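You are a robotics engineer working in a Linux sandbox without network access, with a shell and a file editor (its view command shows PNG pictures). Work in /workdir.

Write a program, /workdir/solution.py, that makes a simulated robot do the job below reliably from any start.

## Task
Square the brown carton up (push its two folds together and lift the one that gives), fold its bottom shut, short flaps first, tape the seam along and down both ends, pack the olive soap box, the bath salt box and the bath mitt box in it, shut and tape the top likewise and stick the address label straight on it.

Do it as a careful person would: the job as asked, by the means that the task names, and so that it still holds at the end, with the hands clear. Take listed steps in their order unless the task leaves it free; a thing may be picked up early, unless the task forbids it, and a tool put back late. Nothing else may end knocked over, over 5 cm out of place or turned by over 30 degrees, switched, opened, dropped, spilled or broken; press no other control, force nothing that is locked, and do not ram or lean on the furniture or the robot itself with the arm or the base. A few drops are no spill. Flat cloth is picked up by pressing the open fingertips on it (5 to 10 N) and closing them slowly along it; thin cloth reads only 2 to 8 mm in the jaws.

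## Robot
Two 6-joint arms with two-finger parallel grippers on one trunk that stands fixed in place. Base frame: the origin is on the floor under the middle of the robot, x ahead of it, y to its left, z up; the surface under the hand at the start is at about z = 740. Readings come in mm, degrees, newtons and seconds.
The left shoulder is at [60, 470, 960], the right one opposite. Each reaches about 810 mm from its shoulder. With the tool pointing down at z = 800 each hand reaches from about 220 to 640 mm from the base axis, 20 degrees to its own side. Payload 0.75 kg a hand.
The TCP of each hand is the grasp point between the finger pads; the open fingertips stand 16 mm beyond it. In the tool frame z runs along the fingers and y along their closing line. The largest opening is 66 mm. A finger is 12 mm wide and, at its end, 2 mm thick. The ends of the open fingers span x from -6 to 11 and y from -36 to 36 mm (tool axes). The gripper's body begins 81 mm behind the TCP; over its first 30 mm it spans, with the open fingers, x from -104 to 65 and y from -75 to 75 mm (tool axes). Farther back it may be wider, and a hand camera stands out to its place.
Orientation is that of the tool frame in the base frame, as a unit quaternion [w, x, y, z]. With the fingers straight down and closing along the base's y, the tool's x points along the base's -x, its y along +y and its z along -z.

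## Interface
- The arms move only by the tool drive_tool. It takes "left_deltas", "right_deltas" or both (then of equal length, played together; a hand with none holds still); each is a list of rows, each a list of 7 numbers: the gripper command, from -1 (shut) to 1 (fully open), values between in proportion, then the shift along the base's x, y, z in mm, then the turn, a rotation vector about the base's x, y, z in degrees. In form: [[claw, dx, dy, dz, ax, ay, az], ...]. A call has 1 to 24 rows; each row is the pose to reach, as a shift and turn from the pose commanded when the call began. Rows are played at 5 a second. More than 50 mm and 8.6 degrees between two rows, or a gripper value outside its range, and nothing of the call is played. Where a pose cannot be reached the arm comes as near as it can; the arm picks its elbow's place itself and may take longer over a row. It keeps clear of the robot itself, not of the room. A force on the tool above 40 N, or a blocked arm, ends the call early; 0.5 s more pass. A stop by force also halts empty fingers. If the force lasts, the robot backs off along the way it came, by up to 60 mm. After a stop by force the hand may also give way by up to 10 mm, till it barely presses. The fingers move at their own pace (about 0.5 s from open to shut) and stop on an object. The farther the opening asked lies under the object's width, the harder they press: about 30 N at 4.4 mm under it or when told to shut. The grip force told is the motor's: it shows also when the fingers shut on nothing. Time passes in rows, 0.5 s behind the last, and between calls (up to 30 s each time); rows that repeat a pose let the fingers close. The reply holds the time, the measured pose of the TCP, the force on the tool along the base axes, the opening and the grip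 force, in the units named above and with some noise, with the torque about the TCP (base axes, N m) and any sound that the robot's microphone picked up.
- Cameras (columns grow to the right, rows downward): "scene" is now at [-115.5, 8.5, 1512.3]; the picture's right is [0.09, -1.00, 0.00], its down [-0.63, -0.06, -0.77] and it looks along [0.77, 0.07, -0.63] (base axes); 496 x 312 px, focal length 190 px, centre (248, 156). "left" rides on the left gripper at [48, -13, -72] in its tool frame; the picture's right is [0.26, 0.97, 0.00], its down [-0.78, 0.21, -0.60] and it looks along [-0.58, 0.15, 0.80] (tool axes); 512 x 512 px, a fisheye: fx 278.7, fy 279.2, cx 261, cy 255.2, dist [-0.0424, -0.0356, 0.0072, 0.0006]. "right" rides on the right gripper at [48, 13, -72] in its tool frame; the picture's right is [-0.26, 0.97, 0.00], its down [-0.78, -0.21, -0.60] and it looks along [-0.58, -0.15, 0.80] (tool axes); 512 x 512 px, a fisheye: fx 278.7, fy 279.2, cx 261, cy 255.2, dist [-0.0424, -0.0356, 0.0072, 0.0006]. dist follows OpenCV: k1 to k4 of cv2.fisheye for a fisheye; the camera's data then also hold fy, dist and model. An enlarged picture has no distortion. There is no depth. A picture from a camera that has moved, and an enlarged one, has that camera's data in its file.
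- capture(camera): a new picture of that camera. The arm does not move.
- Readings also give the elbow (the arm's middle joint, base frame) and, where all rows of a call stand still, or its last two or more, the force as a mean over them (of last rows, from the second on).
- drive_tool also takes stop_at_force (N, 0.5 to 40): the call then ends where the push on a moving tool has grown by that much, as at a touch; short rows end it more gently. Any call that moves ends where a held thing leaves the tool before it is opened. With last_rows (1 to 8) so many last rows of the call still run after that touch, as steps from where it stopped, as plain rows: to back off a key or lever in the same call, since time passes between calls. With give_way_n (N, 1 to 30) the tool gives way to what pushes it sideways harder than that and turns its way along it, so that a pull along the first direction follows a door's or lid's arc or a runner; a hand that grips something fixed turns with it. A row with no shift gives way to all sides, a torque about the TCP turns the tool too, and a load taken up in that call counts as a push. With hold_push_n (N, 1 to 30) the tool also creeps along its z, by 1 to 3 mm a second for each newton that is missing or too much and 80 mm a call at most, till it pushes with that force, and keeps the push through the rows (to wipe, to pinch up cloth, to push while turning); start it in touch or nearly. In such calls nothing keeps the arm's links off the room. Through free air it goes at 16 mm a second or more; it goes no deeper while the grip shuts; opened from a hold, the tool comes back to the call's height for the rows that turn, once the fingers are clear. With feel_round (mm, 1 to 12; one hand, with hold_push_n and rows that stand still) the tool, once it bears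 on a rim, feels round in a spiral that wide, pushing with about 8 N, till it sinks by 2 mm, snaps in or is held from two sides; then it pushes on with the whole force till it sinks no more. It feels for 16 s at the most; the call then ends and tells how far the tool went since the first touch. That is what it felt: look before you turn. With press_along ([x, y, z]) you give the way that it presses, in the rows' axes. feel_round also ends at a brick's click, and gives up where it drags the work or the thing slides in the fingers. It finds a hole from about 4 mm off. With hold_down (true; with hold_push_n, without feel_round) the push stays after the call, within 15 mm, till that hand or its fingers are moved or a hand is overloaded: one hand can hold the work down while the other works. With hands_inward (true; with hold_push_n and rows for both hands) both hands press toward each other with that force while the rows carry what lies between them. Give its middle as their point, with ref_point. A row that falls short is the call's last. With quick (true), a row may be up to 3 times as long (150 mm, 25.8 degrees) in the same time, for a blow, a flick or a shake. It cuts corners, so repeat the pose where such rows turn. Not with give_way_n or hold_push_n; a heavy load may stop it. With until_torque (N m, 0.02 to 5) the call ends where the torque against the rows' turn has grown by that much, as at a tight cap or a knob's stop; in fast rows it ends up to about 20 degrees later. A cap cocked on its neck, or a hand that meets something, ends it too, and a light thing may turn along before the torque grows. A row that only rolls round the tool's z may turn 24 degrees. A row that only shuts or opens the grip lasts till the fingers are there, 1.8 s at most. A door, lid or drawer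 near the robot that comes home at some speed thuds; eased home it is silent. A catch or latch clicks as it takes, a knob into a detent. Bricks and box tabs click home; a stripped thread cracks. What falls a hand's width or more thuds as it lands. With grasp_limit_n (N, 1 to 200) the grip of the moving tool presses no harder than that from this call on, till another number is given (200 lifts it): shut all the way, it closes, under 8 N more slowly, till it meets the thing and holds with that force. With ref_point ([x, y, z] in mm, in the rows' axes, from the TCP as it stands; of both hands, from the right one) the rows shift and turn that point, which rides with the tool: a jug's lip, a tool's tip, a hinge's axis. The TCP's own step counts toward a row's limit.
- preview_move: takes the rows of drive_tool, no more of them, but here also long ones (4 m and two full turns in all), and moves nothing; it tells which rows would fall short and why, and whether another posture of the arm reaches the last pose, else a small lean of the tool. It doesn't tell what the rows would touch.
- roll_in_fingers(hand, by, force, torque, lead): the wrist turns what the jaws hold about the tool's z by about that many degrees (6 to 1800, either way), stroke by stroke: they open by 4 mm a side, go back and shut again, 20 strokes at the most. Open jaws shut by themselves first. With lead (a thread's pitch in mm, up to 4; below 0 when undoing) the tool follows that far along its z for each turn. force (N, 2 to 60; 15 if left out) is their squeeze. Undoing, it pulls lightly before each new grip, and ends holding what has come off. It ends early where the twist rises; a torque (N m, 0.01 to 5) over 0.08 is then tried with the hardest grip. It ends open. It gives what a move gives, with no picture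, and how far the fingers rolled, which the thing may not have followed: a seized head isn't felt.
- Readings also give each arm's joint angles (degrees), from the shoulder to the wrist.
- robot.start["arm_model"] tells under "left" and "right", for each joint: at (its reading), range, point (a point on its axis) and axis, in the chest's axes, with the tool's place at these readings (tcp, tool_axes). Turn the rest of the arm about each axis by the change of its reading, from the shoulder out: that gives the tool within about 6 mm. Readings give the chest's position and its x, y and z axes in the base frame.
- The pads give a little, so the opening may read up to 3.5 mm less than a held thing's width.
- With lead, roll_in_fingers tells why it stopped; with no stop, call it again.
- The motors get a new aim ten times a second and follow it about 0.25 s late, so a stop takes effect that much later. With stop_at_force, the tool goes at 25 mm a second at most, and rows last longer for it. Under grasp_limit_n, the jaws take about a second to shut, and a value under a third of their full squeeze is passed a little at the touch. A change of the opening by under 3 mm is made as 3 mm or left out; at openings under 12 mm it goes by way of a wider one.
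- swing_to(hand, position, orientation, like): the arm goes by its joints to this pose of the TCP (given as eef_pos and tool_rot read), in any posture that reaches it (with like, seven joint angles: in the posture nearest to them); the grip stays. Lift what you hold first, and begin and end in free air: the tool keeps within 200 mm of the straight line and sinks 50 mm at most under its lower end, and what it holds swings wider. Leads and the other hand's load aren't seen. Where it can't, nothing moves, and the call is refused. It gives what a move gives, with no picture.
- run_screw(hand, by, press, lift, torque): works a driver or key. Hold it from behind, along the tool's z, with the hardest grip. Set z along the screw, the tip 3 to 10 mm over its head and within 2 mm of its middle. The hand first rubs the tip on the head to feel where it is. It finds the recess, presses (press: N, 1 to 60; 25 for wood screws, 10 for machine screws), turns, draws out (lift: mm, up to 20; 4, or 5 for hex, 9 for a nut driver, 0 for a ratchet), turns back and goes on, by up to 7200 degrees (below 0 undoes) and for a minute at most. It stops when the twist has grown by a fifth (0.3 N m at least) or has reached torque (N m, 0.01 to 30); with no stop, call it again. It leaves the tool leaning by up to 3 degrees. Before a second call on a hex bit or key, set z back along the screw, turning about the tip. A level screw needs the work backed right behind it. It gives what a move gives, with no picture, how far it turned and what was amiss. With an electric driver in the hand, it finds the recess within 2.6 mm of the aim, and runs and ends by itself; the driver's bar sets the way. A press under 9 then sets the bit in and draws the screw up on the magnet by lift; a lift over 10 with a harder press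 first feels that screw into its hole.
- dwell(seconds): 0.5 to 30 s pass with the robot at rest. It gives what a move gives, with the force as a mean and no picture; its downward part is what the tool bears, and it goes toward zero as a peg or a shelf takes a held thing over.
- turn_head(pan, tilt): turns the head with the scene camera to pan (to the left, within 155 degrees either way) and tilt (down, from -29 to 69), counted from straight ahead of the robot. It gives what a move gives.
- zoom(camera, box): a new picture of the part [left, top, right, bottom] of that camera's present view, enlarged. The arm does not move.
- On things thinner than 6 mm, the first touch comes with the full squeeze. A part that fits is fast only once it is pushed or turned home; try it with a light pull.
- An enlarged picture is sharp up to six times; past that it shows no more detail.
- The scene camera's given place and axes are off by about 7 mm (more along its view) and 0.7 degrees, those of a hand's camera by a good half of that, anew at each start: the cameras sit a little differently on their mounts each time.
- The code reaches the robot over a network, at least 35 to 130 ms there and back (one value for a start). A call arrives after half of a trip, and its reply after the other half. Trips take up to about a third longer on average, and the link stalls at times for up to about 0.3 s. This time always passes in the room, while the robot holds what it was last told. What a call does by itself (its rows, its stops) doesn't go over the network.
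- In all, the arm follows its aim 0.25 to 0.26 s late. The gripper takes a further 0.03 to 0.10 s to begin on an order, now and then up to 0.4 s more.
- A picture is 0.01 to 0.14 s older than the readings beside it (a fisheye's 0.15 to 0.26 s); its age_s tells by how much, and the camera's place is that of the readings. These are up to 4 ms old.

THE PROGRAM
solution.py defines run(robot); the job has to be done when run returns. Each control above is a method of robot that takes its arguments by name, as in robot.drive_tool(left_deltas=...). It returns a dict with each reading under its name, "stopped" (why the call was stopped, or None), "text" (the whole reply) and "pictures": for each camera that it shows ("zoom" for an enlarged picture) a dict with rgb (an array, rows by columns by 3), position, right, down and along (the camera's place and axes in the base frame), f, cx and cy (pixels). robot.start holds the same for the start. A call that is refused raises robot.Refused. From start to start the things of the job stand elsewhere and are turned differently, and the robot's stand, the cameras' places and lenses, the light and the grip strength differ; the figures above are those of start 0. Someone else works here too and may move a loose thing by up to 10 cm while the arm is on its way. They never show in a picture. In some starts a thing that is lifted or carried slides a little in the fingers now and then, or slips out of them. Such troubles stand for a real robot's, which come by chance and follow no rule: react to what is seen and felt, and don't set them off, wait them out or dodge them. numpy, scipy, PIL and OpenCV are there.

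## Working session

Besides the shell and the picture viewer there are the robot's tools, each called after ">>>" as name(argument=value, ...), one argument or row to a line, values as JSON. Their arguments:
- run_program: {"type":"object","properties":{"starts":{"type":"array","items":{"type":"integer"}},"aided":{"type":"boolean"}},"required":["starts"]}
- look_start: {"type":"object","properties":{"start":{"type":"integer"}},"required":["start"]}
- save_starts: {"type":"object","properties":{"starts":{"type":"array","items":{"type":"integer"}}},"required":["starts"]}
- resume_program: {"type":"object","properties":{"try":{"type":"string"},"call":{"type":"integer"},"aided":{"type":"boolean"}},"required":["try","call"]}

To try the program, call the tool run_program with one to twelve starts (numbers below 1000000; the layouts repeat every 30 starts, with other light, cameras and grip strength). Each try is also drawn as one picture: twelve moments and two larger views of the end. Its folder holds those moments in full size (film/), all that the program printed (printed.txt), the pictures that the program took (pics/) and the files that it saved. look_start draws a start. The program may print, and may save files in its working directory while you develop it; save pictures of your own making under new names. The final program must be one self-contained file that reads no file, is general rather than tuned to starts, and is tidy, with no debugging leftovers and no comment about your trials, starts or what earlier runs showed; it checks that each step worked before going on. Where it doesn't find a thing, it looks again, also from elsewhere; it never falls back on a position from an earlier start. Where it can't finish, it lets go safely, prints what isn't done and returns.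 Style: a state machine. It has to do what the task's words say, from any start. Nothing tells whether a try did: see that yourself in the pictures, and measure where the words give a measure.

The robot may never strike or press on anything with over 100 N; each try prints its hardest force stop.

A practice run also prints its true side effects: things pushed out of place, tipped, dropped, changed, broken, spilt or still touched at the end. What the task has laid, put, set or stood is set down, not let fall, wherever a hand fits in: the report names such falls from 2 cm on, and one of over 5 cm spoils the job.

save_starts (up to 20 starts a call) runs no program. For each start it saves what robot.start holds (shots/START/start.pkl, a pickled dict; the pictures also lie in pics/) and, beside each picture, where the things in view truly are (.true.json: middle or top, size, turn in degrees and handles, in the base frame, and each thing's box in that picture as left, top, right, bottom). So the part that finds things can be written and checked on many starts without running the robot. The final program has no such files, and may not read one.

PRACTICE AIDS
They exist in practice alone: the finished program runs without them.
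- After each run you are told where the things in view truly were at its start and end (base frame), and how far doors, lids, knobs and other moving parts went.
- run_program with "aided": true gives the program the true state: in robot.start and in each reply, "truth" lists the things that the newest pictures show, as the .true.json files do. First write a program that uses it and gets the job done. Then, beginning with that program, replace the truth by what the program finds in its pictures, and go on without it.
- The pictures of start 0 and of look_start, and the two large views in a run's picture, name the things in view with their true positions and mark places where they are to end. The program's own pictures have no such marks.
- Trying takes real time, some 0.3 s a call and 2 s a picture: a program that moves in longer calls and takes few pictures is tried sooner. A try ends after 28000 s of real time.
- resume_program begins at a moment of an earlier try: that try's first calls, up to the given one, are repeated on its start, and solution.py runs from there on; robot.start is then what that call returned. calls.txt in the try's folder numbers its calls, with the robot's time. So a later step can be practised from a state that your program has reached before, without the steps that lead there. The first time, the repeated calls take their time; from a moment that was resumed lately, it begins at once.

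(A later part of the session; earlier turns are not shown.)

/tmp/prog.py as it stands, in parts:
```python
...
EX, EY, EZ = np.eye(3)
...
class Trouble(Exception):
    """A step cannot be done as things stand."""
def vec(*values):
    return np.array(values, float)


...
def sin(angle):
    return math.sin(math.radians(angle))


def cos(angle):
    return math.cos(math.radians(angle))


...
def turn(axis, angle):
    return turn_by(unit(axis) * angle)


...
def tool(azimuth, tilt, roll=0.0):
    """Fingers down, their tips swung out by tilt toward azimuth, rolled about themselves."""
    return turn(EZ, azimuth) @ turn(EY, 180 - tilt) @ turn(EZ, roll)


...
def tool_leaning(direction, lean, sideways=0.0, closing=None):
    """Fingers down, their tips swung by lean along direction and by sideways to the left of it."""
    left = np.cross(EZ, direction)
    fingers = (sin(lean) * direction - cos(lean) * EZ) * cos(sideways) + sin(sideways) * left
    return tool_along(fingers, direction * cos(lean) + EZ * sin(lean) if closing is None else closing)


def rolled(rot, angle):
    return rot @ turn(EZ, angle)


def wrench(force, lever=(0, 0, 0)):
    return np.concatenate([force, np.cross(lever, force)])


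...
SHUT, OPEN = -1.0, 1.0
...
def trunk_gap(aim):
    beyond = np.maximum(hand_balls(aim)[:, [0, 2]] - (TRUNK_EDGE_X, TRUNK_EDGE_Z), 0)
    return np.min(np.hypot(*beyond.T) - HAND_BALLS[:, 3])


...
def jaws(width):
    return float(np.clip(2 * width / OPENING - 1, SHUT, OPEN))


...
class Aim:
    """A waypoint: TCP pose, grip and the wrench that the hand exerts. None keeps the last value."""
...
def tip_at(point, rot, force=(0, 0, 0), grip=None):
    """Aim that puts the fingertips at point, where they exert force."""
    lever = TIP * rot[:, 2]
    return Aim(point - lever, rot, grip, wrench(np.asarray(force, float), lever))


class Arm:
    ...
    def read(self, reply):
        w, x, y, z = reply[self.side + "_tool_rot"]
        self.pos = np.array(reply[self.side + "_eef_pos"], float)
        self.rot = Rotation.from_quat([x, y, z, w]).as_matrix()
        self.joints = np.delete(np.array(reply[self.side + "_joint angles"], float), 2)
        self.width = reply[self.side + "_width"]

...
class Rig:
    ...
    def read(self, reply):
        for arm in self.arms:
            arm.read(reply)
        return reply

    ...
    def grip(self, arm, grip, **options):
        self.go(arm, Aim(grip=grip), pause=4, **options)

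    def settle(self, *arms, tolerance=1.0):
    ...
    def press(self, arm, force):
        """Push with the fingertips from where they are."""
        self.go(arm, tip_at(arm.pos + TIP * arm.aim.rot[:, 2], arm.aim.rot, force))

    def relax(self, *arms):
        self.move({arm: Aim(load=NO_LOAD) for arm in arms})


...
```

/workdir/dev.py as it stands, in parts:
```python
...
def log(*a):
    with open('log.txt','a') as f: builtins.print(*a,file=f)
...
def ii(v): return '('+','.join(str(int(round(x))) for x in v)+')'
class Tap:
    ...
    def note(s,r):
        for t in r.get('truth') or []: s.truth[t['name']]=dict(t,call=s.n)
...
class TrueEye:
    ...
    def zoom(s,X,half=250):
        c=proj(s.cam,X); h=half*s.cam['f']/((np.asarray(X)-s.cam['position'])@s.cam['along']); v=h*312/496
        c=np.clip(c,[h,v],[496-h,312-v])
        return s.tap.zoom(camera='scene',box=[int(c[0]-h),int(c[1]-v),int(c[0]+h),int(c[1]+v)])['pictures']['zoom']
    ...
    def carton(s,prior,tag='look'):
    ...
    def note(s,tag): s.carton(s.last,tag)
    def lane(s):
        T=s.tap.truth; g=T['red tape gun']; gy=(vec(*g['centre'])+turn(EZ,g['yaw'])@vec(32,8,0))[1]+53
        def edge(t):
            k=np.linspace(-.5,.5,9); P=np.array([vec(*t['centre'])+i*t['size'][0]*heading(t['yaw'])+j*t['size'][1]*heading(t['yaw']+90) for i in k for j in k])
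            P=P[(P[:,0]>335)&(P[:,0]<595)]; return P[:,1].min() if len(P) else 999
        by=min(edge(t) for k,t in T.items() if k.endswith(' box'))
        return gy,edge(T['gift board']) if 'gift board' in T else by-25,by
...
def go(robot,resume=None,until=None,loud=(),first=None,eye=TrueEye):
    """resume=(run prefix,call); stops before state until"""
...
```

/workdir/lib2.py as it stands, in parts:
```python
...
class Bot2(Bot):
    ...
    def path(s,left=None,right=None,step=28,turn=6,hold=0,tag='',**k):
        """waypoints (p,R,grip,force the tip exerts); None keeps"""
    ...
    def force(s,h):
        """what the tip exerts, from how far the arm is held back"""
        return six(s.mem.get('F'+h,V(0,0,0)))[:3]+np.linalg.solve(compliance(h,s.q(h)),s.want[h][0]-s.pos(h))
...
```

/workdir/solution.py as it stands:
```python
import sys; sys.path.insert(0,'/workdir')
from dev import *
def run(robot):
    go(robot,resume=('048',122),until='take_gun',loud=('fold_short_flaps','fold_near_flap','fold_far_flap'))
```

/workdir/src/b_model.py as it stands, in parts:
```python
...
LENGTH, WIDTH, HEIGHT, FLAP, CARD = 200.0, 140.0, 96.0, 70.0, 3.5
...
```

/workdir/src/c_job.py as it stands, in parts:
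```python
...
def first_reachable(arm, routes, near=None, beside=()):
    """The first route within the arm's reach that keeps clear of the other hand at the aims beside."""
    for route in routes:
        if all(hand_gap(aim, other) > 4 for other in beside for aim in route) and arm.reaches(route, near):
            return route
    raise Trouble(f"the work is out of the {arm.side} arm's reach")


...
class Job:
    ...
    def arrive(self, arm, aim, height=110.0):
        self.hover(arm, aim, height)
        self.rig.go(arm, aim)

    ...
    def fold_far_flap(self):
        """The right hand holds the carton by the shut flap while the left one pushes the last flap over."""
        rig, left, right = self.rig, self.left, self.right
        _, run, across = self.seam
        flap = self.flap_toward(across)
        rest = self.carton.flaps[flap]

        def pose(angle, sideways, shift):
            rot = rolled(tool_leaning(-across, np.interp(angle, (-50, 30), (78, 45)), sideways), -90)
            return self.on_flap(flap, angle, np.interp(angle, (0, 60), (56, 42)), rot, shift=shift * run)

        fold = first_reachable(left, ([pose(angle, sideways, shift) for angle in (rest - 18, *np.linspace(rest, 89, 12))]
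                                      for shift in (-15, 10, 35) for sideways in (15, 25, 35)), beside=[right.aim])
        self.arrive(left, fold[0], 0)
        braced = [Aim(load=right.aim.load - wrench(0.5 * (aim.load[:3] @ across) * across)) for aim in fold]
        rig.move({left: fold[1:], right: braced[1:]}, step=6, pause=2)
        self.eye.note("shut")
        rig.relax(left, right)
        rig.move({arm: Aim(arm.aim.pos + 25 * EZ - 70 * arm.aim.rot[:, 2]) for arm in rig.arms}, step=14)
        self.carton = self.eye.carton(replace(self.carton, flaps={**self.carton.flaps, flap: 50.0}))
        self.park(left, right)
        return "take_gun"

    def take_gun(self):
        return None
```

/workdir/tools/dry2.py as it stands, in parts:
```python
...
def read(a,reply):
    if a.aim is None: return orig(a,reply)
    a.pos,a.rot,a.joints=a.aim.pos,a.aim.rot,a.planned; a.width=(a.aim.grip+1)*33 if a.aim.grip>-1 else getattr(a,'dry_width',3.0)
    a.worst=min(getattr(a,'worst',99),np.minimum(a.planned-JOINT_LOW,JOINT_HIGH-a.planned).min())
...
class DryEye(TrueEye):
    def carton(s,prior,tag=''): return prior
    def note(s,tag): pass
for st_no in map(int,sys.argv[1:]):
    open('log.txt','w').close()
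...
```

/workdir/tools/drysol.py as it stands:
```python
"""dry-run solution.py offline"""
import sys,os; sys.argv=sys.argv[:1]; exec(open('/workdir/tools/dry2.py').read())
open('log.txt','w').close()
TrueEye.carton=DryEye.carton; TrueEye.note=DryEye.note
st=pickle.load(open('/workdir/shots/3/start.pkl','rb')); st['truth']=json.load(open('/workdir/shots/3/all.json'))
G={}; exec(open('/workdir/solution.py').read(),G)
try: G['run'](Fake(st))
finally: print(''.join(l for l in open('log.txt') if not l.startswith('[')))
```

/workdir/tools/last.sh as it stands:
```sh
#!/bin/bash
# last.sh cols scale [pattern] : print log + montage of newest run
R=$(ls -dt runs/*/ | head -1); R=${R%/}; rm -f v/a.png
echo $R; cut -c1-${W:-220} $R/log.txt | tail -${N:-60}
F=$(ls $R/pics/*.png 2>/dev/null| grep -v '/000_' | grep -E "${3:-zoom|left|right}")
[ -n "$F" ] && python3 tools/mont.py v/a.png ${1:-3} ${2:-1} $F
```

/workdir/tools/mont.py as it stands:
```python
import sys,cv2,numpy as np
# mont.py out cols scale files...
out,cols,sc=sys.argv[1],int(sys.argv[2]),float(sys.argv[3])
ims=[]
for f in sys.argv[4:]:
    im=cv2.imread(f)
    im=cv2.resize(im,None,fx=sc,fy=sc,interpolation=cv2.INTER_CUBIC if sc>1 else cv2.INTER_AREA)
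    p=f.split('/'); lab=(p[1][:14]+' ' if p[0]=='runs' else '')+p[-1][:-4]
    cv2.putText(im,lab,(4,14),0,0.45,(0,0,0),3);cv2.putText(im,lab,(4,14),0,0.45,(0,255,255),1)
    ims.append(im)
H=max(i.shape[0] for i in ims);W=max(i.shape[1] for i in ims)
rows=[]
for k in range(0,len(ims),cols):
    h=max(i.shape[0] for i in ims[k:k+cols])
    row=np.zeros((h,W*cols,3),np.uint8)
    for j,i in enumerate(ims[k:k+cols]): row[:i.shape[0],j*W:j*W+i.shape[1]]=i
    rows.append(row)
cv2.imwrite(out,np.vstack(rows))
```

```bash
cd /workdir && python3 - <<'E'
s=open('src/c_job.py').read()
s=s.replace('''        self.arrive(left, fold[0], 0)
''','''        self.arrive(left, replace(fold[0], pos=fold[0].pos - 45 * fold[0].rot[:, 2]), 90)
        rig.go(left, fold[0])
''')
open('src/c_job.py','w').write(s)
E
python3 tools/drysol.py 2>&1 | tail -3; cat runs/031_start3/solution.py | cut -c1-250; cut -c1-200 runs/031_start3/log.txt | head -40; ls runs/031_start3/pics runs/033_start3/pics runs/034_start3/pics
```

```text
== fold_far_flap @128
== take_gun @137

import sys; sys.path.insert(0,'/workdir')
from lib2 import *
def run(robot):
    b=Bot2(robot,('030',16)); b.cut=200
    C=V(481,24,740); yaw=-89; u=hd(yaw); v=hd(yaw+90)
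    G0=rot(EZ,-8); g0=V(432,-338,769); tau=25
    Rg=G0.T@b.ori('right'); pg=G0.T@(b.pos('right')-g0)-V(137,-51,0); com=V(20,-5,0)-V(137,-51,0)
    def gun(X,t,lean,F=V(0,0,0)):
        Z=np.cross(t,-EZ); A=-math.sin(math.radians(lean))*t-math.cos(math.radians(lean))*EZ
        G=np.column_stack([A,np.cross(Z,A),Z]); return at(X,G,F)
    def at(X,G,F=V(0,0,0),w=5): return (X+G@pg,G@Rg,None,wrench(w*EZ,G@(com-pg))+wrench(F,-G@pg))
    def tell():
        t=b.truth['red tape gun']; print('  gun',ii(t['centre']),t['yaw'],t['tilt'],[k for k in b.truth if 'tape' in k and 'gun' not in k],ii(b.q('right')))
    X0=g0+G0@V(137,-51,0)
    b.path(right=[at(X0+EZ*5,G0),at(X0+EZ*100,G0)],step=15); b.shot('scene'); tell()
    Rs=rot(EY,11)
    Rg=Rs.T@Rg; pg=V(-191,33,0)+Rs.T@(pg-V(-191,33,0))
    b.quiet=True
    Rl=tool(-60,30,0); Pl=C-50*u+EZ*(9+14)
    b.swing('left',Pl+EZ*80,Rl); b.go('left',Pl+EZ*5,g=-1); b.go('left',Pl,F=(0,0,-15),step=4)
    b.quiet=False
    t=hd(170); S=C+200*u+5*v+EZ*(12+12)
    b.path(right=[at(V(560,-250,900),rot(EZ,40)),gun(S+EZ*60,t,20)]); b.zoom(S+EZ*90,260); tell()
    b.path(right=[gun(S+EZ*6,t,20),gun(S,t,20,-8*EZ)],step=8); b.zoom(S+EZ*40,160); tell()
    for d in (20,50,100):
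        b.path(right=[gun(S+t*d,t,20,-8*EZ)],step=6); tell()
    b.zoom(S+t*50+EZ*40,200)
    for l in (0,-20,-35,-45,-55):
        b.path(right=[gun(S+t*100+EZ*(0 if l>-40 else (-l-40)*1.2),t,l,-4*EZ)],turn=4); tell()
    b.zoom(S+t*50+EZ*40,200)
    b.path(right=[gun(S+t*130+EZ*40,t,-55)],step=8); b.zoom(S+t*50+EZ*40,200)
[17]  R p(368,-346,861) e(0.5,0.9,-0.1) F(2,1,-11) f(-2,-1,7) w22 
  gun (428,-343,855) -9.0 12 [] (31,0,137,-35,28,67)
[22]  R p(428,-230,978) e(-1.2,2.0,5.3) F(-8,-2,-3) f(5,3,-1) w22 
[23]  R p(453,-157,1027) e(-2.1,2.9,5.3) F(-7,-4,-4) f(3,2,2) w22 
  gun (489,-170,981) -4.0 91 [] (26,5,108,66,37,68)
[25]  R p(452,-158,960) e(-2.8,2.0,-1.0) F(1,0,5) f(2,1,-3) w22 
  gun (488,-172,915) -8.0 90 [] (26,11,114,80,34,52)
[27]  R p(435,-157,960) e(-0.4,-0.8,-1.5) F(8,4,-1) f(1,1,-3) w22 
  gun (471,-171,914) -9.0 90 [] (27,9,117,83,32,49)
[28]  R p(406,-152,960) e(-0.1,-1.0,-1.8) F(8,3,-1) f(0,0,-2) w22 
  gun (443,-166,915) -9.0 90 [] (31,5,122,86,29,46)
[29]  R p(357,-144,959) e(0.2,-0.8,-2.1) F(6,4,-1) f(-1,-1,-1) w22 
  gun (394,-157,914) -9.0 90 [] (37,-1,130,94,24,42)
[31]  R p(425,-154,961) e(-0.6,0.3,-1.0) F(-6,-4,-3) f(0,0,2) w22 
  gun (443,-166,907) 172.0 90 [] (25,12,111,70,45,75)
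[32]  R p(490,-167,938) e(0.2,-0.6,-0.6) F(-10,-2,-3) f(0,0,1) w22 
  gun (489,-175,883) 170.0 91 [] (17,29,89,64,65,92)
[33]  R p(530,-174,908) e(-0.7,-0.6,0.9) F(-12,-2,-2) f(2,1,0) w22 
  gun (516,-180,855) 170.0 92 [] (14,44,71,64,77,105)
[34]  R p(553,-177,889) e(-0.3,0.2,2.1) F(-14,-3,0) f(1,1,0) w22 
  gun (529,-181,840) 170.0 93 [] (12,55,56,66,86,115)
[35]  R p(575,-181,882) e(3.9,-0.8,13.2) F(-12,-2,6) f(0,1,-4) w22 
  gun (542,-185,838) 170.0 94 [] (11,67,38,70,94,128)
[37]  R p(542,-172,896) e(0.8,3.8,5.4) F(19,4,-10) f(-2,-1,4) w22 
runs/031_start3/pics:
022_scene.json
022_scene.png
029_zoom.json
029_zoom.png
031_zoom.json
031_zoom.png
036_zoom.json
036_zoom.png
044_zoom.json
044_zoom.png
046_zoom.json
046_zoom.png

runs/033_start3/pics:
032_zoom.json
032_zoom.png
037_left.json
037_left.png
039_left.json
039_left.png
042_left.json
042_left.png
044_left.json
044_left.png
045_zoom.json
045_zoom.png
047_zoom.json
047_zoom.png

runs/034_start3/pics:
049_zoom.json
049_zoom.png
051_zoom.json
051_zoom.png
055_left.json
055_left.png
```

>>> resume_program(
  try="048_start3",
  call=122,
  aided=true,
)

```text
start 3: the program ran to its end; ended at 254 s after 20 calls; force stops 0; side effects: none; picture: runs/049_start3/film.png
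truly, at the start (base frame, mm): olive soap box middle [395.0, 375.0, 776.0], turned -132.0 degrees; brown carton inside top [439.0, 23.0, 813.0], turned -89.0 degrees; bath salt box middle [426.0, 293.0, 781.0], turned -132.0 degrees; bath mitt box middle [507.0, 267.0, 779.0], turned -132.0 degrees; address label middle [475.0, -552.0, 815.0], turned -69.0 degrees; brown carton back bottom flap middle [400.0, -118.0, 751.0], turned to 0.0 degrees (shut 90.0, open 0.0); brown carton back wall middle [484.0, -116.0, 751.0], turned to 178.0 degrees (shut 90.0, open 0.0); brown carton front bottom flap middle [397.0, 22.0, 742.0], turned to 0.0 degrees (shut 90.0, open 0.0); brown carton left bottom flap middle [400.0, 52.0, 748.0], turned to 0.0 degrees (shut 90.0, open 0.0); brown carton left wall middle [480.0, 54.0, 748.0], turned to 2.0 degrees (shut 90.0, open 0.0); brown carton back top flap middle [568.0, -114.0, 751.0], turned to 0.0 degrees (shut 90.0, open 0.0); red tape gun middle [432.0, -338.0, 769.0], turned -8.0 degrees; gift board middle [439.0, 308.0, 744.0], turned -132.0 degrees; brown carton front top flap middle [565.0, 26.0, 742.0], turned to 0.0 degrees (shut 90.0, open 0.0); brown carton left top flap middle [560.0, 56.0, 748.0], turned to 0.0 degrees (shut 90.0, open 0.0)
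truly, at the end (base frame, mm): brown carton middle [340.0, -90.0, 859.0], turned -29.0 degrees; olive soap box middle [395.0, 375.0, 776.0], turned -132.0 degrees; bath salt box middle [426.0, 293.0, 781.0], turned -132.0 degrees; bath mitt box middle [507.0, 267.0, 779.0], turned -132.0 degrees; address label middle [475.0, -552.0, 815.0], turned -69.0 degrees; label feeder middle [511.0, -538.0, 777.0], turned -69.0 degrees
truly, parts that move: brown carton back bottom flap turns from 90 (shut) to 0 (open) degrees: 0 at the start, -45.6 to 79.6 on the way, 37.9 at the end; brown carton back wall turns from 90 (shut) to 0 (open) degrees: 178 at the start, 87.9 to 178 on the way, 92.3 at the end; brown carton front bottom flap turns from 90 (shut) to 0 (open) degrees: 0 at the start, -0.6 to 90.6 on the way, 52.7 at the end; brown carton left bottom flap turns from 90 (shut) to 0 (open) degrees: 0 at the start, 0 to 118.3 on the way, 88.6 at the end; brown carton left wall turns from 90 (shut) to 0 (open) degrees: 2 at the start, 2 to 92.1 on the way, 87.6 at the end; brown carton back top flap turns from 90 (shut) to 0 (open) degrees: 0 at the start, -2.4 to 3.2 on the way, 0.7 at the end; brown carton front top flap turns from 90 (shut) to 0 (open) degrees: 0 at the start, -2.1 to 10.1 on the way, 1.9 at the end; brown carton left top flap turns from 90 (shut) to 0 (open) degrees: 0 at the start, 0 to 0 on the way, 0 at the end
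```

```bash
cd /workdir && tools/last.sh 3 1
```

```text
runs/049_start3
== fold_near_flap @122
[123] swing R p(396,-116,1068) e[-1.   0.4  0.3] F(4,4,-2) w0.0 
[124] drive R p(396,-116,1009) e[-1.3  1.   1.4] F(1,-1,3) w0.0 
[125] drive R p(397,-116,1005) e[-0.8  0.9 -2.5] F(-8,-6,-3) w0.0 
[126] drive R p(397,-117,1007) e[-0.2 -0.7 -0.4] F(2,2,-3) w0.0 
[127] drive R p(421,-78,956) e[ 2.8  3.1 31. ] F(8,5,5) w0.0 
[128] drive R p(418,-82,925) e[-0.1 -1.1  0. ] F(3,2,9) w0.0 
[129] drive R p(418,-85,923) e[ 0.4 -2.8 -2.4] F(3,1,22) w0.0 
[130] drive L p(391,23,1015) e[ 0.1 -0.4  0.1] F(0,-1,-5) w65.5 
  look[131] mid(380,-19,858) u-29 uz=-0 vz=-90 th=90 B(90,90,-42,90) T(-1,0,2,0) err 2 n12
== fold_far_flap @131
[132] swing L p(468,138,1028) e[ 0.1 -0.1 -0.2] F(14,-4,-2) w65.5 
[133] drive L p(468,140,940) e[-0.2  1.2  1.5] F(0,0,3) w0.0 
[134] drive L p(456,96,931) e[-1.4 -0.3  1.5] F(-7,4,3) w0.0 
[135] drive L p(403,14,950) e[-5.6  4.5 23.9] F(1,2,7) w0.0 R p(419,-84,922) e[ 0.8 -1.6 -2.7] F(-1,-1,17) w0.0 
[136] drive L p(404,6,928) e[-4.5 -3.1  2. ] F(1,-3,12) w0.0 R p(419,-85,922) e[ 0.6 -2.6 -3. ] F(1,2,20) w0.0 
  shut[137] mid(373,-31,858) u-29 uz=-0 vz=-90 th=90 B(90,90,80,90) T(10,0,-2,0) err 1 n12
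[138] drive L p(414,11,935) e[4.8 1.4 9.2] F(3,0,1) w0.0 R p(420,-82,928) e[2.1 0.2 2.7] F(0,0,-3) w0.0 
[139] drive L p(416,60,998) e[-0.9 -0.2 -0.9] F(1,-1,-5) w0.0 R p(418,-132,998) e[ 1.1  0.2 -1.1] F(2,1,-4) w0.0 
  look[140] mid(377,-29,858) u-29 uz=-0 vz=-90 th=88 B(53,88,38,89) T(2,0,1,0) err 2 n12
[141] swing L p(250,650,1100) e[ 0.5 -0.1  0.1] F(4,5,4) w0.0 
[142] swing R p(250,-650,1099) e[ 0.4  0.  -0.6] F(6,-3,4) w0.0 
== take_gun @142
```

```bash
cd /workdir; python3 tools/mont.py v/a.png 3 1.05 runs/031_start3/pics/029_zoom.png runs/031_start3/pics/031_zoom.png runs/034_start3/pics/049_zoom.png runs/034_start3/pics/051_zoom.png runs/034_start3/pics/055_left.png runs/033_start3/pics/042_left.png; cut -c1-200 runs/030_start3/solution.py | head -20
```

```text
import sys; sys.path.insert(0,'/workdir')
from lib2 import *
def run(robot):
    b=Bot2(robot,('016',5)); b.cut=200; b.quiet=True
    C=V(481,24,740); yaw=-89; u=hd(yaw); v=hd(yaw+90)
    G0=rot(EZ,-8); g0=V(432,-338,769); tau=25
    R=G0@tool(0,tau); P=g0+G0@V(-54,-18,-22)-16*R[:,2]
    b.swing('right',P-90*R[:,2],R); b.go('right',P-40*R[:,2],g=0.5); b.settle('right'); b.go('right',P,step=10); b.settle('right')
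    b.quiet=False
    b.go('right',g=-1,hold=4)
    Rg=G0.T@b.ori('right'); pg=G0.T@(b.pos('right')-g0)-V(137,-51,0); com=V(20,-5,0)-V(137,-51,0)
    def gun(X,t,lean,F=V(0,0,0)):
        Z=np.cross(t,-EZ); A=-math.sin(math.radians(lean))*t-math.cos(math.radians(lean))*EZ
        G=np.column_stack([A,np.cross(Z,A),Z]); return at(X,G,F)
    def at(X,G,F=V(0,0,0)): return (X+G@pg,G@Rg,None,wrench(5*EZ,G@(com-pg))+wrench(F,-G@pg))
    def tell():
        t=b.truth['red tape gun']; print('  gun',ii(t['centre']),t['yaw'],t['tilt'],[k for k in b.truth if 'tape' in k])
    X0=g0+G0@V(137,-51,0)
    b.path(right=[at(X0+EZ*5,G0),at(X0+EZ*120,G0)],step=15); b.shot('scene'); tell()
    Rl=tool(-60,30,0); Pl=C-50*u+EZ*(9+14)
```

View /workdir/v/a.png

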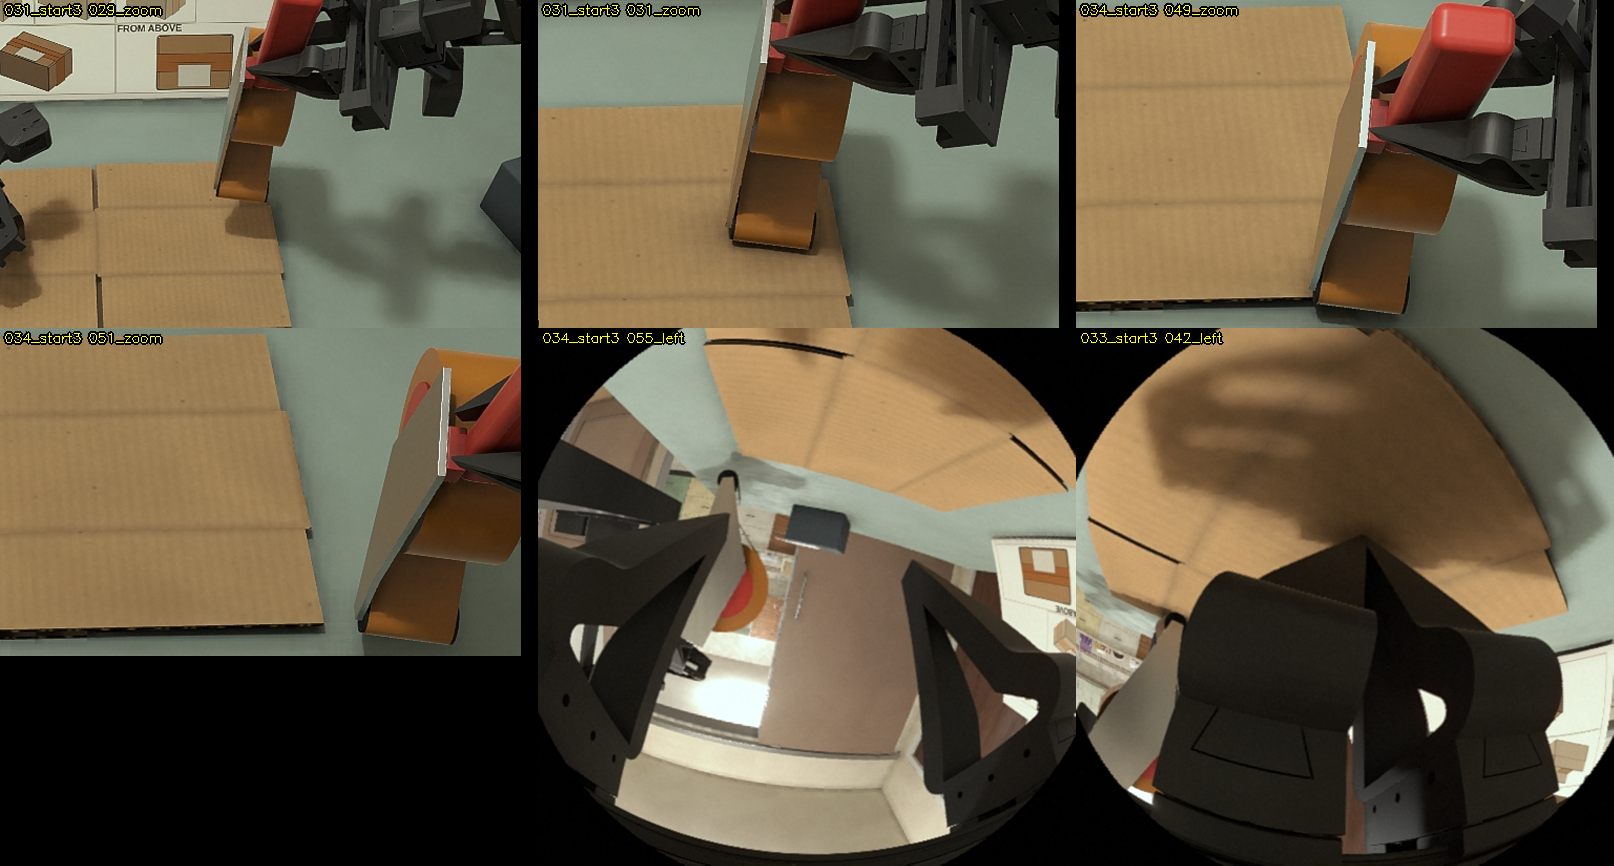

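```bash
cd /workdir && cat >> src/b_model.py <<'E'


GUN_WEIGHT, ROLLER_RADIUS, GUN_TILT = 5.0, 12.5, 33.0
ROLLER, GUN_MASS_CENTRE, GUN_GRASP = vec(137, -51, 0), vec(15, -5, 0), vec(-54, -18, -21)


@dataclass
class Gun:
    """Axes: from handle to nose, from roller to blade, and upward as it lies. Once held, also the tool's pose in these."""
    origin: np.ndarray
    axes: np.ndarray
    hand_pos: np.ndarray = None
    hand_rot: np.ndarray = None

    def aim(self, roller, axes, force=(0, 0, 0), borne=1.0):
        """Aim that carries the gun with its roller at a point, where it exerts force."""
        lever = axes @ (ROLLER - self.hand_pos)
        load = wrench(borne * GUN_WEIGHT * EZ, axes @ (GUN_MASS_CENTRE - self.hand_pos)) + wrench(np.asarray(force, float), lever)
        return Aim(roller - lever, axes @ self.hand_rot, SHUT, load)

    def hanging(self, roller, run, lean, force=(0, 0, 0)):
        """The same with the nose down and the handle leaning ahead along run."""
        nose, up = -sin(lean) * run - cos(lean) * EZ, np.cross(EZ, run)
        return self.aim(roller, np.column_stack([nose, np.cross(up, nose), up]), force)
E
python3 - <<'E'
s=open('src/c_job.py').read()
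a=s.index('    def take_gun')
s=s[:a]+'''    # ------------------------------------------------------------ taping

    def take_gun(self):
        rig, right = self.rig, self.right
        self.gun = gun = self.eye.gun()
        grasp = tip_at(gun.origin + gun.axes @ GUN_GRASP, gun.axes @ tool(0, GUN_TILT), grip=jaws(50))
        self.arrive(right, replace(grasp, pos=grasp.pos - 55 * grasp.rot[:, 2]), 70)
        rig.settle(right, tolerance=1.5)
        rig.go(right, grasp, step=10)
        rig.grip(right, SHUT)
        if not 16 < right.width < 26:
            raise Trouble("the tape gun's handle is not between the fingers")
        gun.hand_pos, gun.hand_rot = gun.axes.T @ (right.pos - gun.origin), gun.axes.T @ right.rot
        roller = gun.origin + gun.axes @ ROLLER
        rig.go(right, gun.aim(roller + 5 * EZ, gun.axes), gun.aim(roller + 110 * EZ, gun.axes), step=15)
        self.eye.note_gun(self)
        top, run, _ = self.seam
        rig.go(right, gun.aim(vec(600, -250, 900), turn(EZ, 30)), gun.hanging(top - 175 * run + 10 * EZ, run, -20))
        self.eye.note_gun(self)
        return "hold_flaps"

    def hold_flaps(self):
        """The left hand presses both long flaps flat, with a finger on each."""
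        rig, left = self.rig, self.left
        top, run, across = self.seam
        spot = top + 62 * run + 2 * across
        above, flat = first_reachable(left, ([tip_at(spot + 75 * EZ, rot, grip=OPEN), tip_at(spot + 2 * EZ, rot, -12 * EZ)]
                                             for lean in (30, 24, 36) for roll in (0, 180)
                                             for rot in [rolled(tool_leaning(-run, lean, closing=across), roll)]))
        self.arrive(left, above, 50)
        rig.settle(left, tolerance=2)
        rig.go(left, flat, step=9, pause=2)
        self.carton = self.eye.carton(self.carton)
        return "tape_first_end"

    def tape_first_end(self):
        return None
'''
s=s.replace('''        self.eye.note("shut")
        rig.relax(left, right)''','''        rig.press(left, -10 * EZ)
        self.eye.note("shut")
        rig.relax(left, right)''')
open('src/c_job.py','w').write(s)
s=open('dev.py').read()
s=s.replace("    def lane(s):","""    def gun(s):
        t=s.tap.truth['red tape gun']; return Gun(vec(*t['centre']),turn(EZ,t['yaw']))
    def note_gun(s,job,half=200):
        g,a=job.gun,job.right; G=a.rot@g.hand_rot.T; o=a.pos-G@g.hand_pos
        s.zoom(o+G@vec(80,-30,0),half); t=s.tap.truth['red tape gun']
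        log(f"  gun[{s.tap.n}] true-believed in gun axes{ii(G.T@(vec(*t['centre'])-o))} yaw {t['yaw']} tilt {t.get('tilt')} w{a.width:.1f} q{ii(a.joints)}",[k for k,t in s.tap.truth.items() if 'tape' in k and 'gun' not in k and t['call']==s.tap.n])
    def lane(s):""")
open('dev.py','w').write(s)
s=open('tools/dry2.py').read()
s=s.replace("    def note(s,tag): pass","    def note(s,tag): pass\n    def note_gun(s,job,half=0): log('  gun q',ii(job.right.planned),'gap',round(trunk_gap(job.right.aim)))")
s=s.replace("else getattr(a,'dry_width',3.0)","else (20 if a.side=='right' and a.pos[1]<-150 and a.pos[2]<800 else 3.0)")
open('tools/dry2.py','w').write(s)
s=open('tools/drysol.py').read()
s=s.replace("TrueEye.note=DryEye.note","TrueEye.note=DryEye.note; TrueEye.note_gun=DryEye.note_gun")
open('tools/drysol.py','w').write(s)
E
cat > solution.py <<'E'
import sys; sys.path.insert(0,'/workdir')
from dev import *
def run(robot):
    s=go(robot,resume=('049',142),loud=('hold_flaps',),until='tape_first_end'); rig,left,right,gun=s.rig,s.left,s.right,s.gun; rig.robot.loud=True
    top,run,across=s.seam; R=ROLLER_RADIUS; e0=top-(LENGTH/2+CARD)*run
    def at(u,z,lean,F=(0,0,0)): return gun.hanging(e0+u*run+z*EZ,run,lean,F)
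    rig.go(right,at(-R-20,-48,-25)); rig.settle(right,tolerance=2); s.eye.note_gun(s)
    rig.go(right,at(-R,-48,-25),at(-R,-48,-25,4*run),step=5,pause=2); s.eye.note_gun(s); s.eye.note('wall')
    rig.go(right,at(-R,0,-25,4*run),step=5); s.eye.note_gun(s)
    rig.go(right,*(at(-R*cos(a),R*sin(a),-25,4*cos(a)*run-6*sin(a)*EZ) for a in (30,60,90)),at(30,R,-25,-6*EZ),step=5); s.eye.note_gun(s)
    rig.go(right,at(80,R,-25,-6*EZ),step=6); s.eye.note_gun(s); s.eye.note('top')
    r=robot.capture(camera='left'); r=robot.capture(camera='right')
E
python3 tools/drysol.py 2>&1 | tail -12
```

```text
== take_gun @142
  gun q (35,-3,141,-55,28,91) gap 133
  gun q (16,40,41,51,68,140) gap 420
== hold_flaps @149
== tape_first_end @152
  gun q (18,37,61,60,60,129) gap 366
  gun q (19,33,66,61,57,127) gap 351
  gun q (19,32,59,57,61,135) gap 376
  gun q (23,26,68,56,57,136) gap 354
  gun q (28,19,77,57,51,136) gap 321
```

>>> resume_program(
  try="049_start3",
  call=142,
  aided=true,
)

```text
start 3: the program ran to its end; ended at 294 s after 32 calls; force stops 0; side effects: parcel back bottom is still touched; parcel front bottom is still touched; parcel gun is still touched; picture: runs/050_start3/film.png
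truly, at the start (base frame, mm): olive soap box middle [395.0, 375.0, 776.0], turned -132.0 degrees; brown carton inside top [439.0, 23.0, 813.0], turned -89.0 degrees; bath salt box middle [426.0, 293.0, 781.0], turned -132.0 degrees; bath mitt box middle [507.0, 267.0, 779.0], turned -132.0 degrees; address label middle [475.0, -552.0, 815.0], turned -69.0 degrees; brown carton back bottom flap middle [400.0, -118.0, 751.0], turned to 0.0 degrees (shut 90.0, open 0.0); brown carton back wall middle [484.0, -116.0, 751.0], turned to 178.0 degrees (shut 90.0, open 0.0); brown carton front bottom flap middle [397.0, 22.0, 742.0], turned to 0.0 degrees (shut 90.0, open 0.0); brown carton left bottom flap middle [400.0, 52.0, 748.0], turned to 0.0 degrees (shut 90.0, open 0.0); brown carton left wall middle [480.0, 54.0, 748.0], turned to 2.0 degrees (shut 90.0, open 0.0); brown carton back top flap middle [568.0, -114.0, 751.0], turned to 0.0 degrees (shut 90.0, open 0.0); red tape gun middle [432.0, -338.0, 769.0], turned -8.0 degrees; gift board middle [439.0, 308.0, 744.0], turned -132.0 degrees; brown carton front top flap middle [565.0, 26.0, 742.0], turned to 0.0 degrees (shut 90.0, open 0.0); brown carton left top flap middle [560.0, 56.0, 748.0], turned to 0.0 degrees (shut 90.0, open 0.0)
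truly, at the end (base frame, mm): brown carton middle [340.0, -93.0, 859.0], turned -28.0 degrees; olive soap box middle [395.0, 375.0, 776.0], turned -132.0 degrees; brown carton inside top [373.0, -30.0, 901.0], turned -28.0 degrees; bath salt box middle [426.0, 293.0, 781.0], turned -132.0 degrees; bath mitt box middle [507.0, 267.0, 779.0], turned -132.0 degrees; address label middle [475.0, -552.0, 815.0], turned -69.0 degrees; brown carton left bottom flap middle [317.0, -1.0, 903.0], turned to 90.0 degrees (shut 90.0, open 0.0); brown carton left wall middle [286.0, 17.0, 859.0], turned to 87.6 degrees (shut 90.0, open 0.0); brown carton front bottom flap middle [356.0, -62.0, 909.0], turned to 87.6 degrees (shut 90.0, open 0.0); brown carton back bottom flap middle [395.0, 0.0, 907.0], turned to 90.3 degrees (shut 90.0, open 0.0); red tape gun middle [531.0, -124.0, 1012.0], turned 137.0 degrees; brown carton back wall middle [412.0, 31.0, 859.0], turned to 92.4 degrees (shut 90.0, open 0.0); brown carton right bottom flap middle [435.0, -61.0, 903.0], turned to 90.0 degrees (shut 90.0, open 0.0); brown carton left top flap middle [286.0, 17.0, 779.0], turned to 0.0 degrees (shut 90.0, open 0.0); brown carton front top flap middle [340.0, -92.0, 775.0], turned to 2.1 degrees (shut 90.0, open 0.0); brown carton right wall middle [466.0, -79.0, 859.0], turned to 87.6 degrees (shut 90.0, open 0.0)
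truly, parts that move: brown carton back bottom flap turns from 90 (shut) to 0 (open) degrees: 0 at the start, -41.9 to 90.3 on the way, 90.3 at the end; brown carton back wall turns from 90 (shut) to 0 (open) degrees: 178 at the start, 90.3 to 178 on the way, 92.4 at the end; brown carton front bottom flap turns from 90 (shut) to 0 (open) degrees: 0 at the start, -0.6 to 90.6 on the way, 87.6 at the end; brown carton left bottom flap turns from 90 (shut) to 0 (open) degrees: 0 at the start, 0 to 103.3 on the way, 90 at the end; brown carton left wall turns from 90 (shut) to 0 (open) degrees: 2 at the start, 2 to 89.7 on the way, 87.6 at the end; brown carton back top flap turns from 90 (shut) to 0 (open) degrees: 0 at the start, -2.4 to 3.2 on the way, 1.4 at the end; brown carton front top flap turns from 90 (shut) to 0 (open) degrees: 0 at the start, -0.7 to 10.1 on the way, 2.1 at the end; brown carton left top flap turns from 90 (shut) to 0 (open) degrees: 0 at the start, 0 to 0 on the way, 0 at the end
```

```bash
cd /workdir && tools/last.sh 3 1.05
```

```text
runs/050_start3
== take_gun @142
  gun[148] true-believed in gun axes(-1,-5,-7) yaw -10.0 tilt 4 w21.7 q(35,-2,141,-56,27,90) []
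  gun[151] true-believed in gun axes(-7,4,-4) yaw 139.0 tilt 95 w21.7 q(16,40,40,52,68,139) []
== hold_flaps @151
[152] swing L p(316,6,1049) e[-0.9 -0.   0.2] F(-4,10,-3) w0.0 
[153] drive L p(316,6,1000) e[-0.9 -0.1  2.1] F(0,-2,4) w65.9 
[154] drive L p(317,7,994) e[ 0.2  0.4 -3.9] F(-4,10,-4) w65.9 
[155] drive L p(317,7,995) e[ 0.   0.2 -3.7] F(1,-4,-4) w65.9 
[156] drive L p(318,6,997) e[ 0.4 -0.4 -1. ] F(0,-1,-6) w65.9 
[157] drive L p(316,6,926) e[-0.8 -0.4  0.2] F(1,-6,20) w65.4 
  look[158] mid(376,-31,858) u-28 uz=-0 vz=-90 th=88 B(88,90,90,90) T(2,0,1,0) err 2 n10
== tape_first_end @158
[159] drive R p(602,-140,1028) e[0.1 3.4 2.3] F(20,6,-5) w21.7 
[160] drive R p(602,-141,1030) e[-0.6  2.   3.8] F(19,5,-4) w21.7 
[161] drive R p(602,-143,1027) e[-0.6  0.5  0.9] F(1,0,-4) w21.7 
  gun[162] true-believed in gun axes(-8,3,-4) yaw 142.0 tilt 94 w21.7 q(18,37,59,59,60,128) []
[163] drive R p(580,-132,1023) e[-4.5  2.2 -2.6] F(16,2,-6) w22.3 heard: rip
  gun[164] true-believed in gun axes(-8,5,-5) yaw 142.0 tilt 94 w22.3 q(19,34,66,61,58,126) []
  wall[165] mid(376,-31,858) u-28 uz=-0 vz=-90 th=88 B(88,90,90,90) T(2,0,1,0) err 2 n10
[166] drive R p(577,-125,1079) e[-8.1  9.2  4.6] F(7,0,-7) w22.5 
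  gun[167] true-believed in gun axes(-9,6,-3) yaw 144.0 tilt 94 w22.5 q(20,33,58,57,62,136) []
[168] drive R p(558,-133,1070) e[ 11.  -18.7 -16.1] F(19,4,-3) w21.8 heard: rip, rip
  gun[169] true-believed in gun axes(-7,4,-4) yaw 146.0 tilt 92 w21.8 q(21,27,67,53,58,130) []
[170] drive R p(520,-113,1071) e[ 16.6 -23.  -15.6] F(18,4,-3) w25.1 heard: rip
  gun[171] true-believed in gun axes(-9,16,-4) yaw 137.0 tilt 92 w25.1 q(26,20,77,53,51,128) []
  top[172] mid(376,-31,858) u-28 uz=-0 vz=-90 th=88 B(88,90,90,90) T(2,0,1,0) err 2 n10
```

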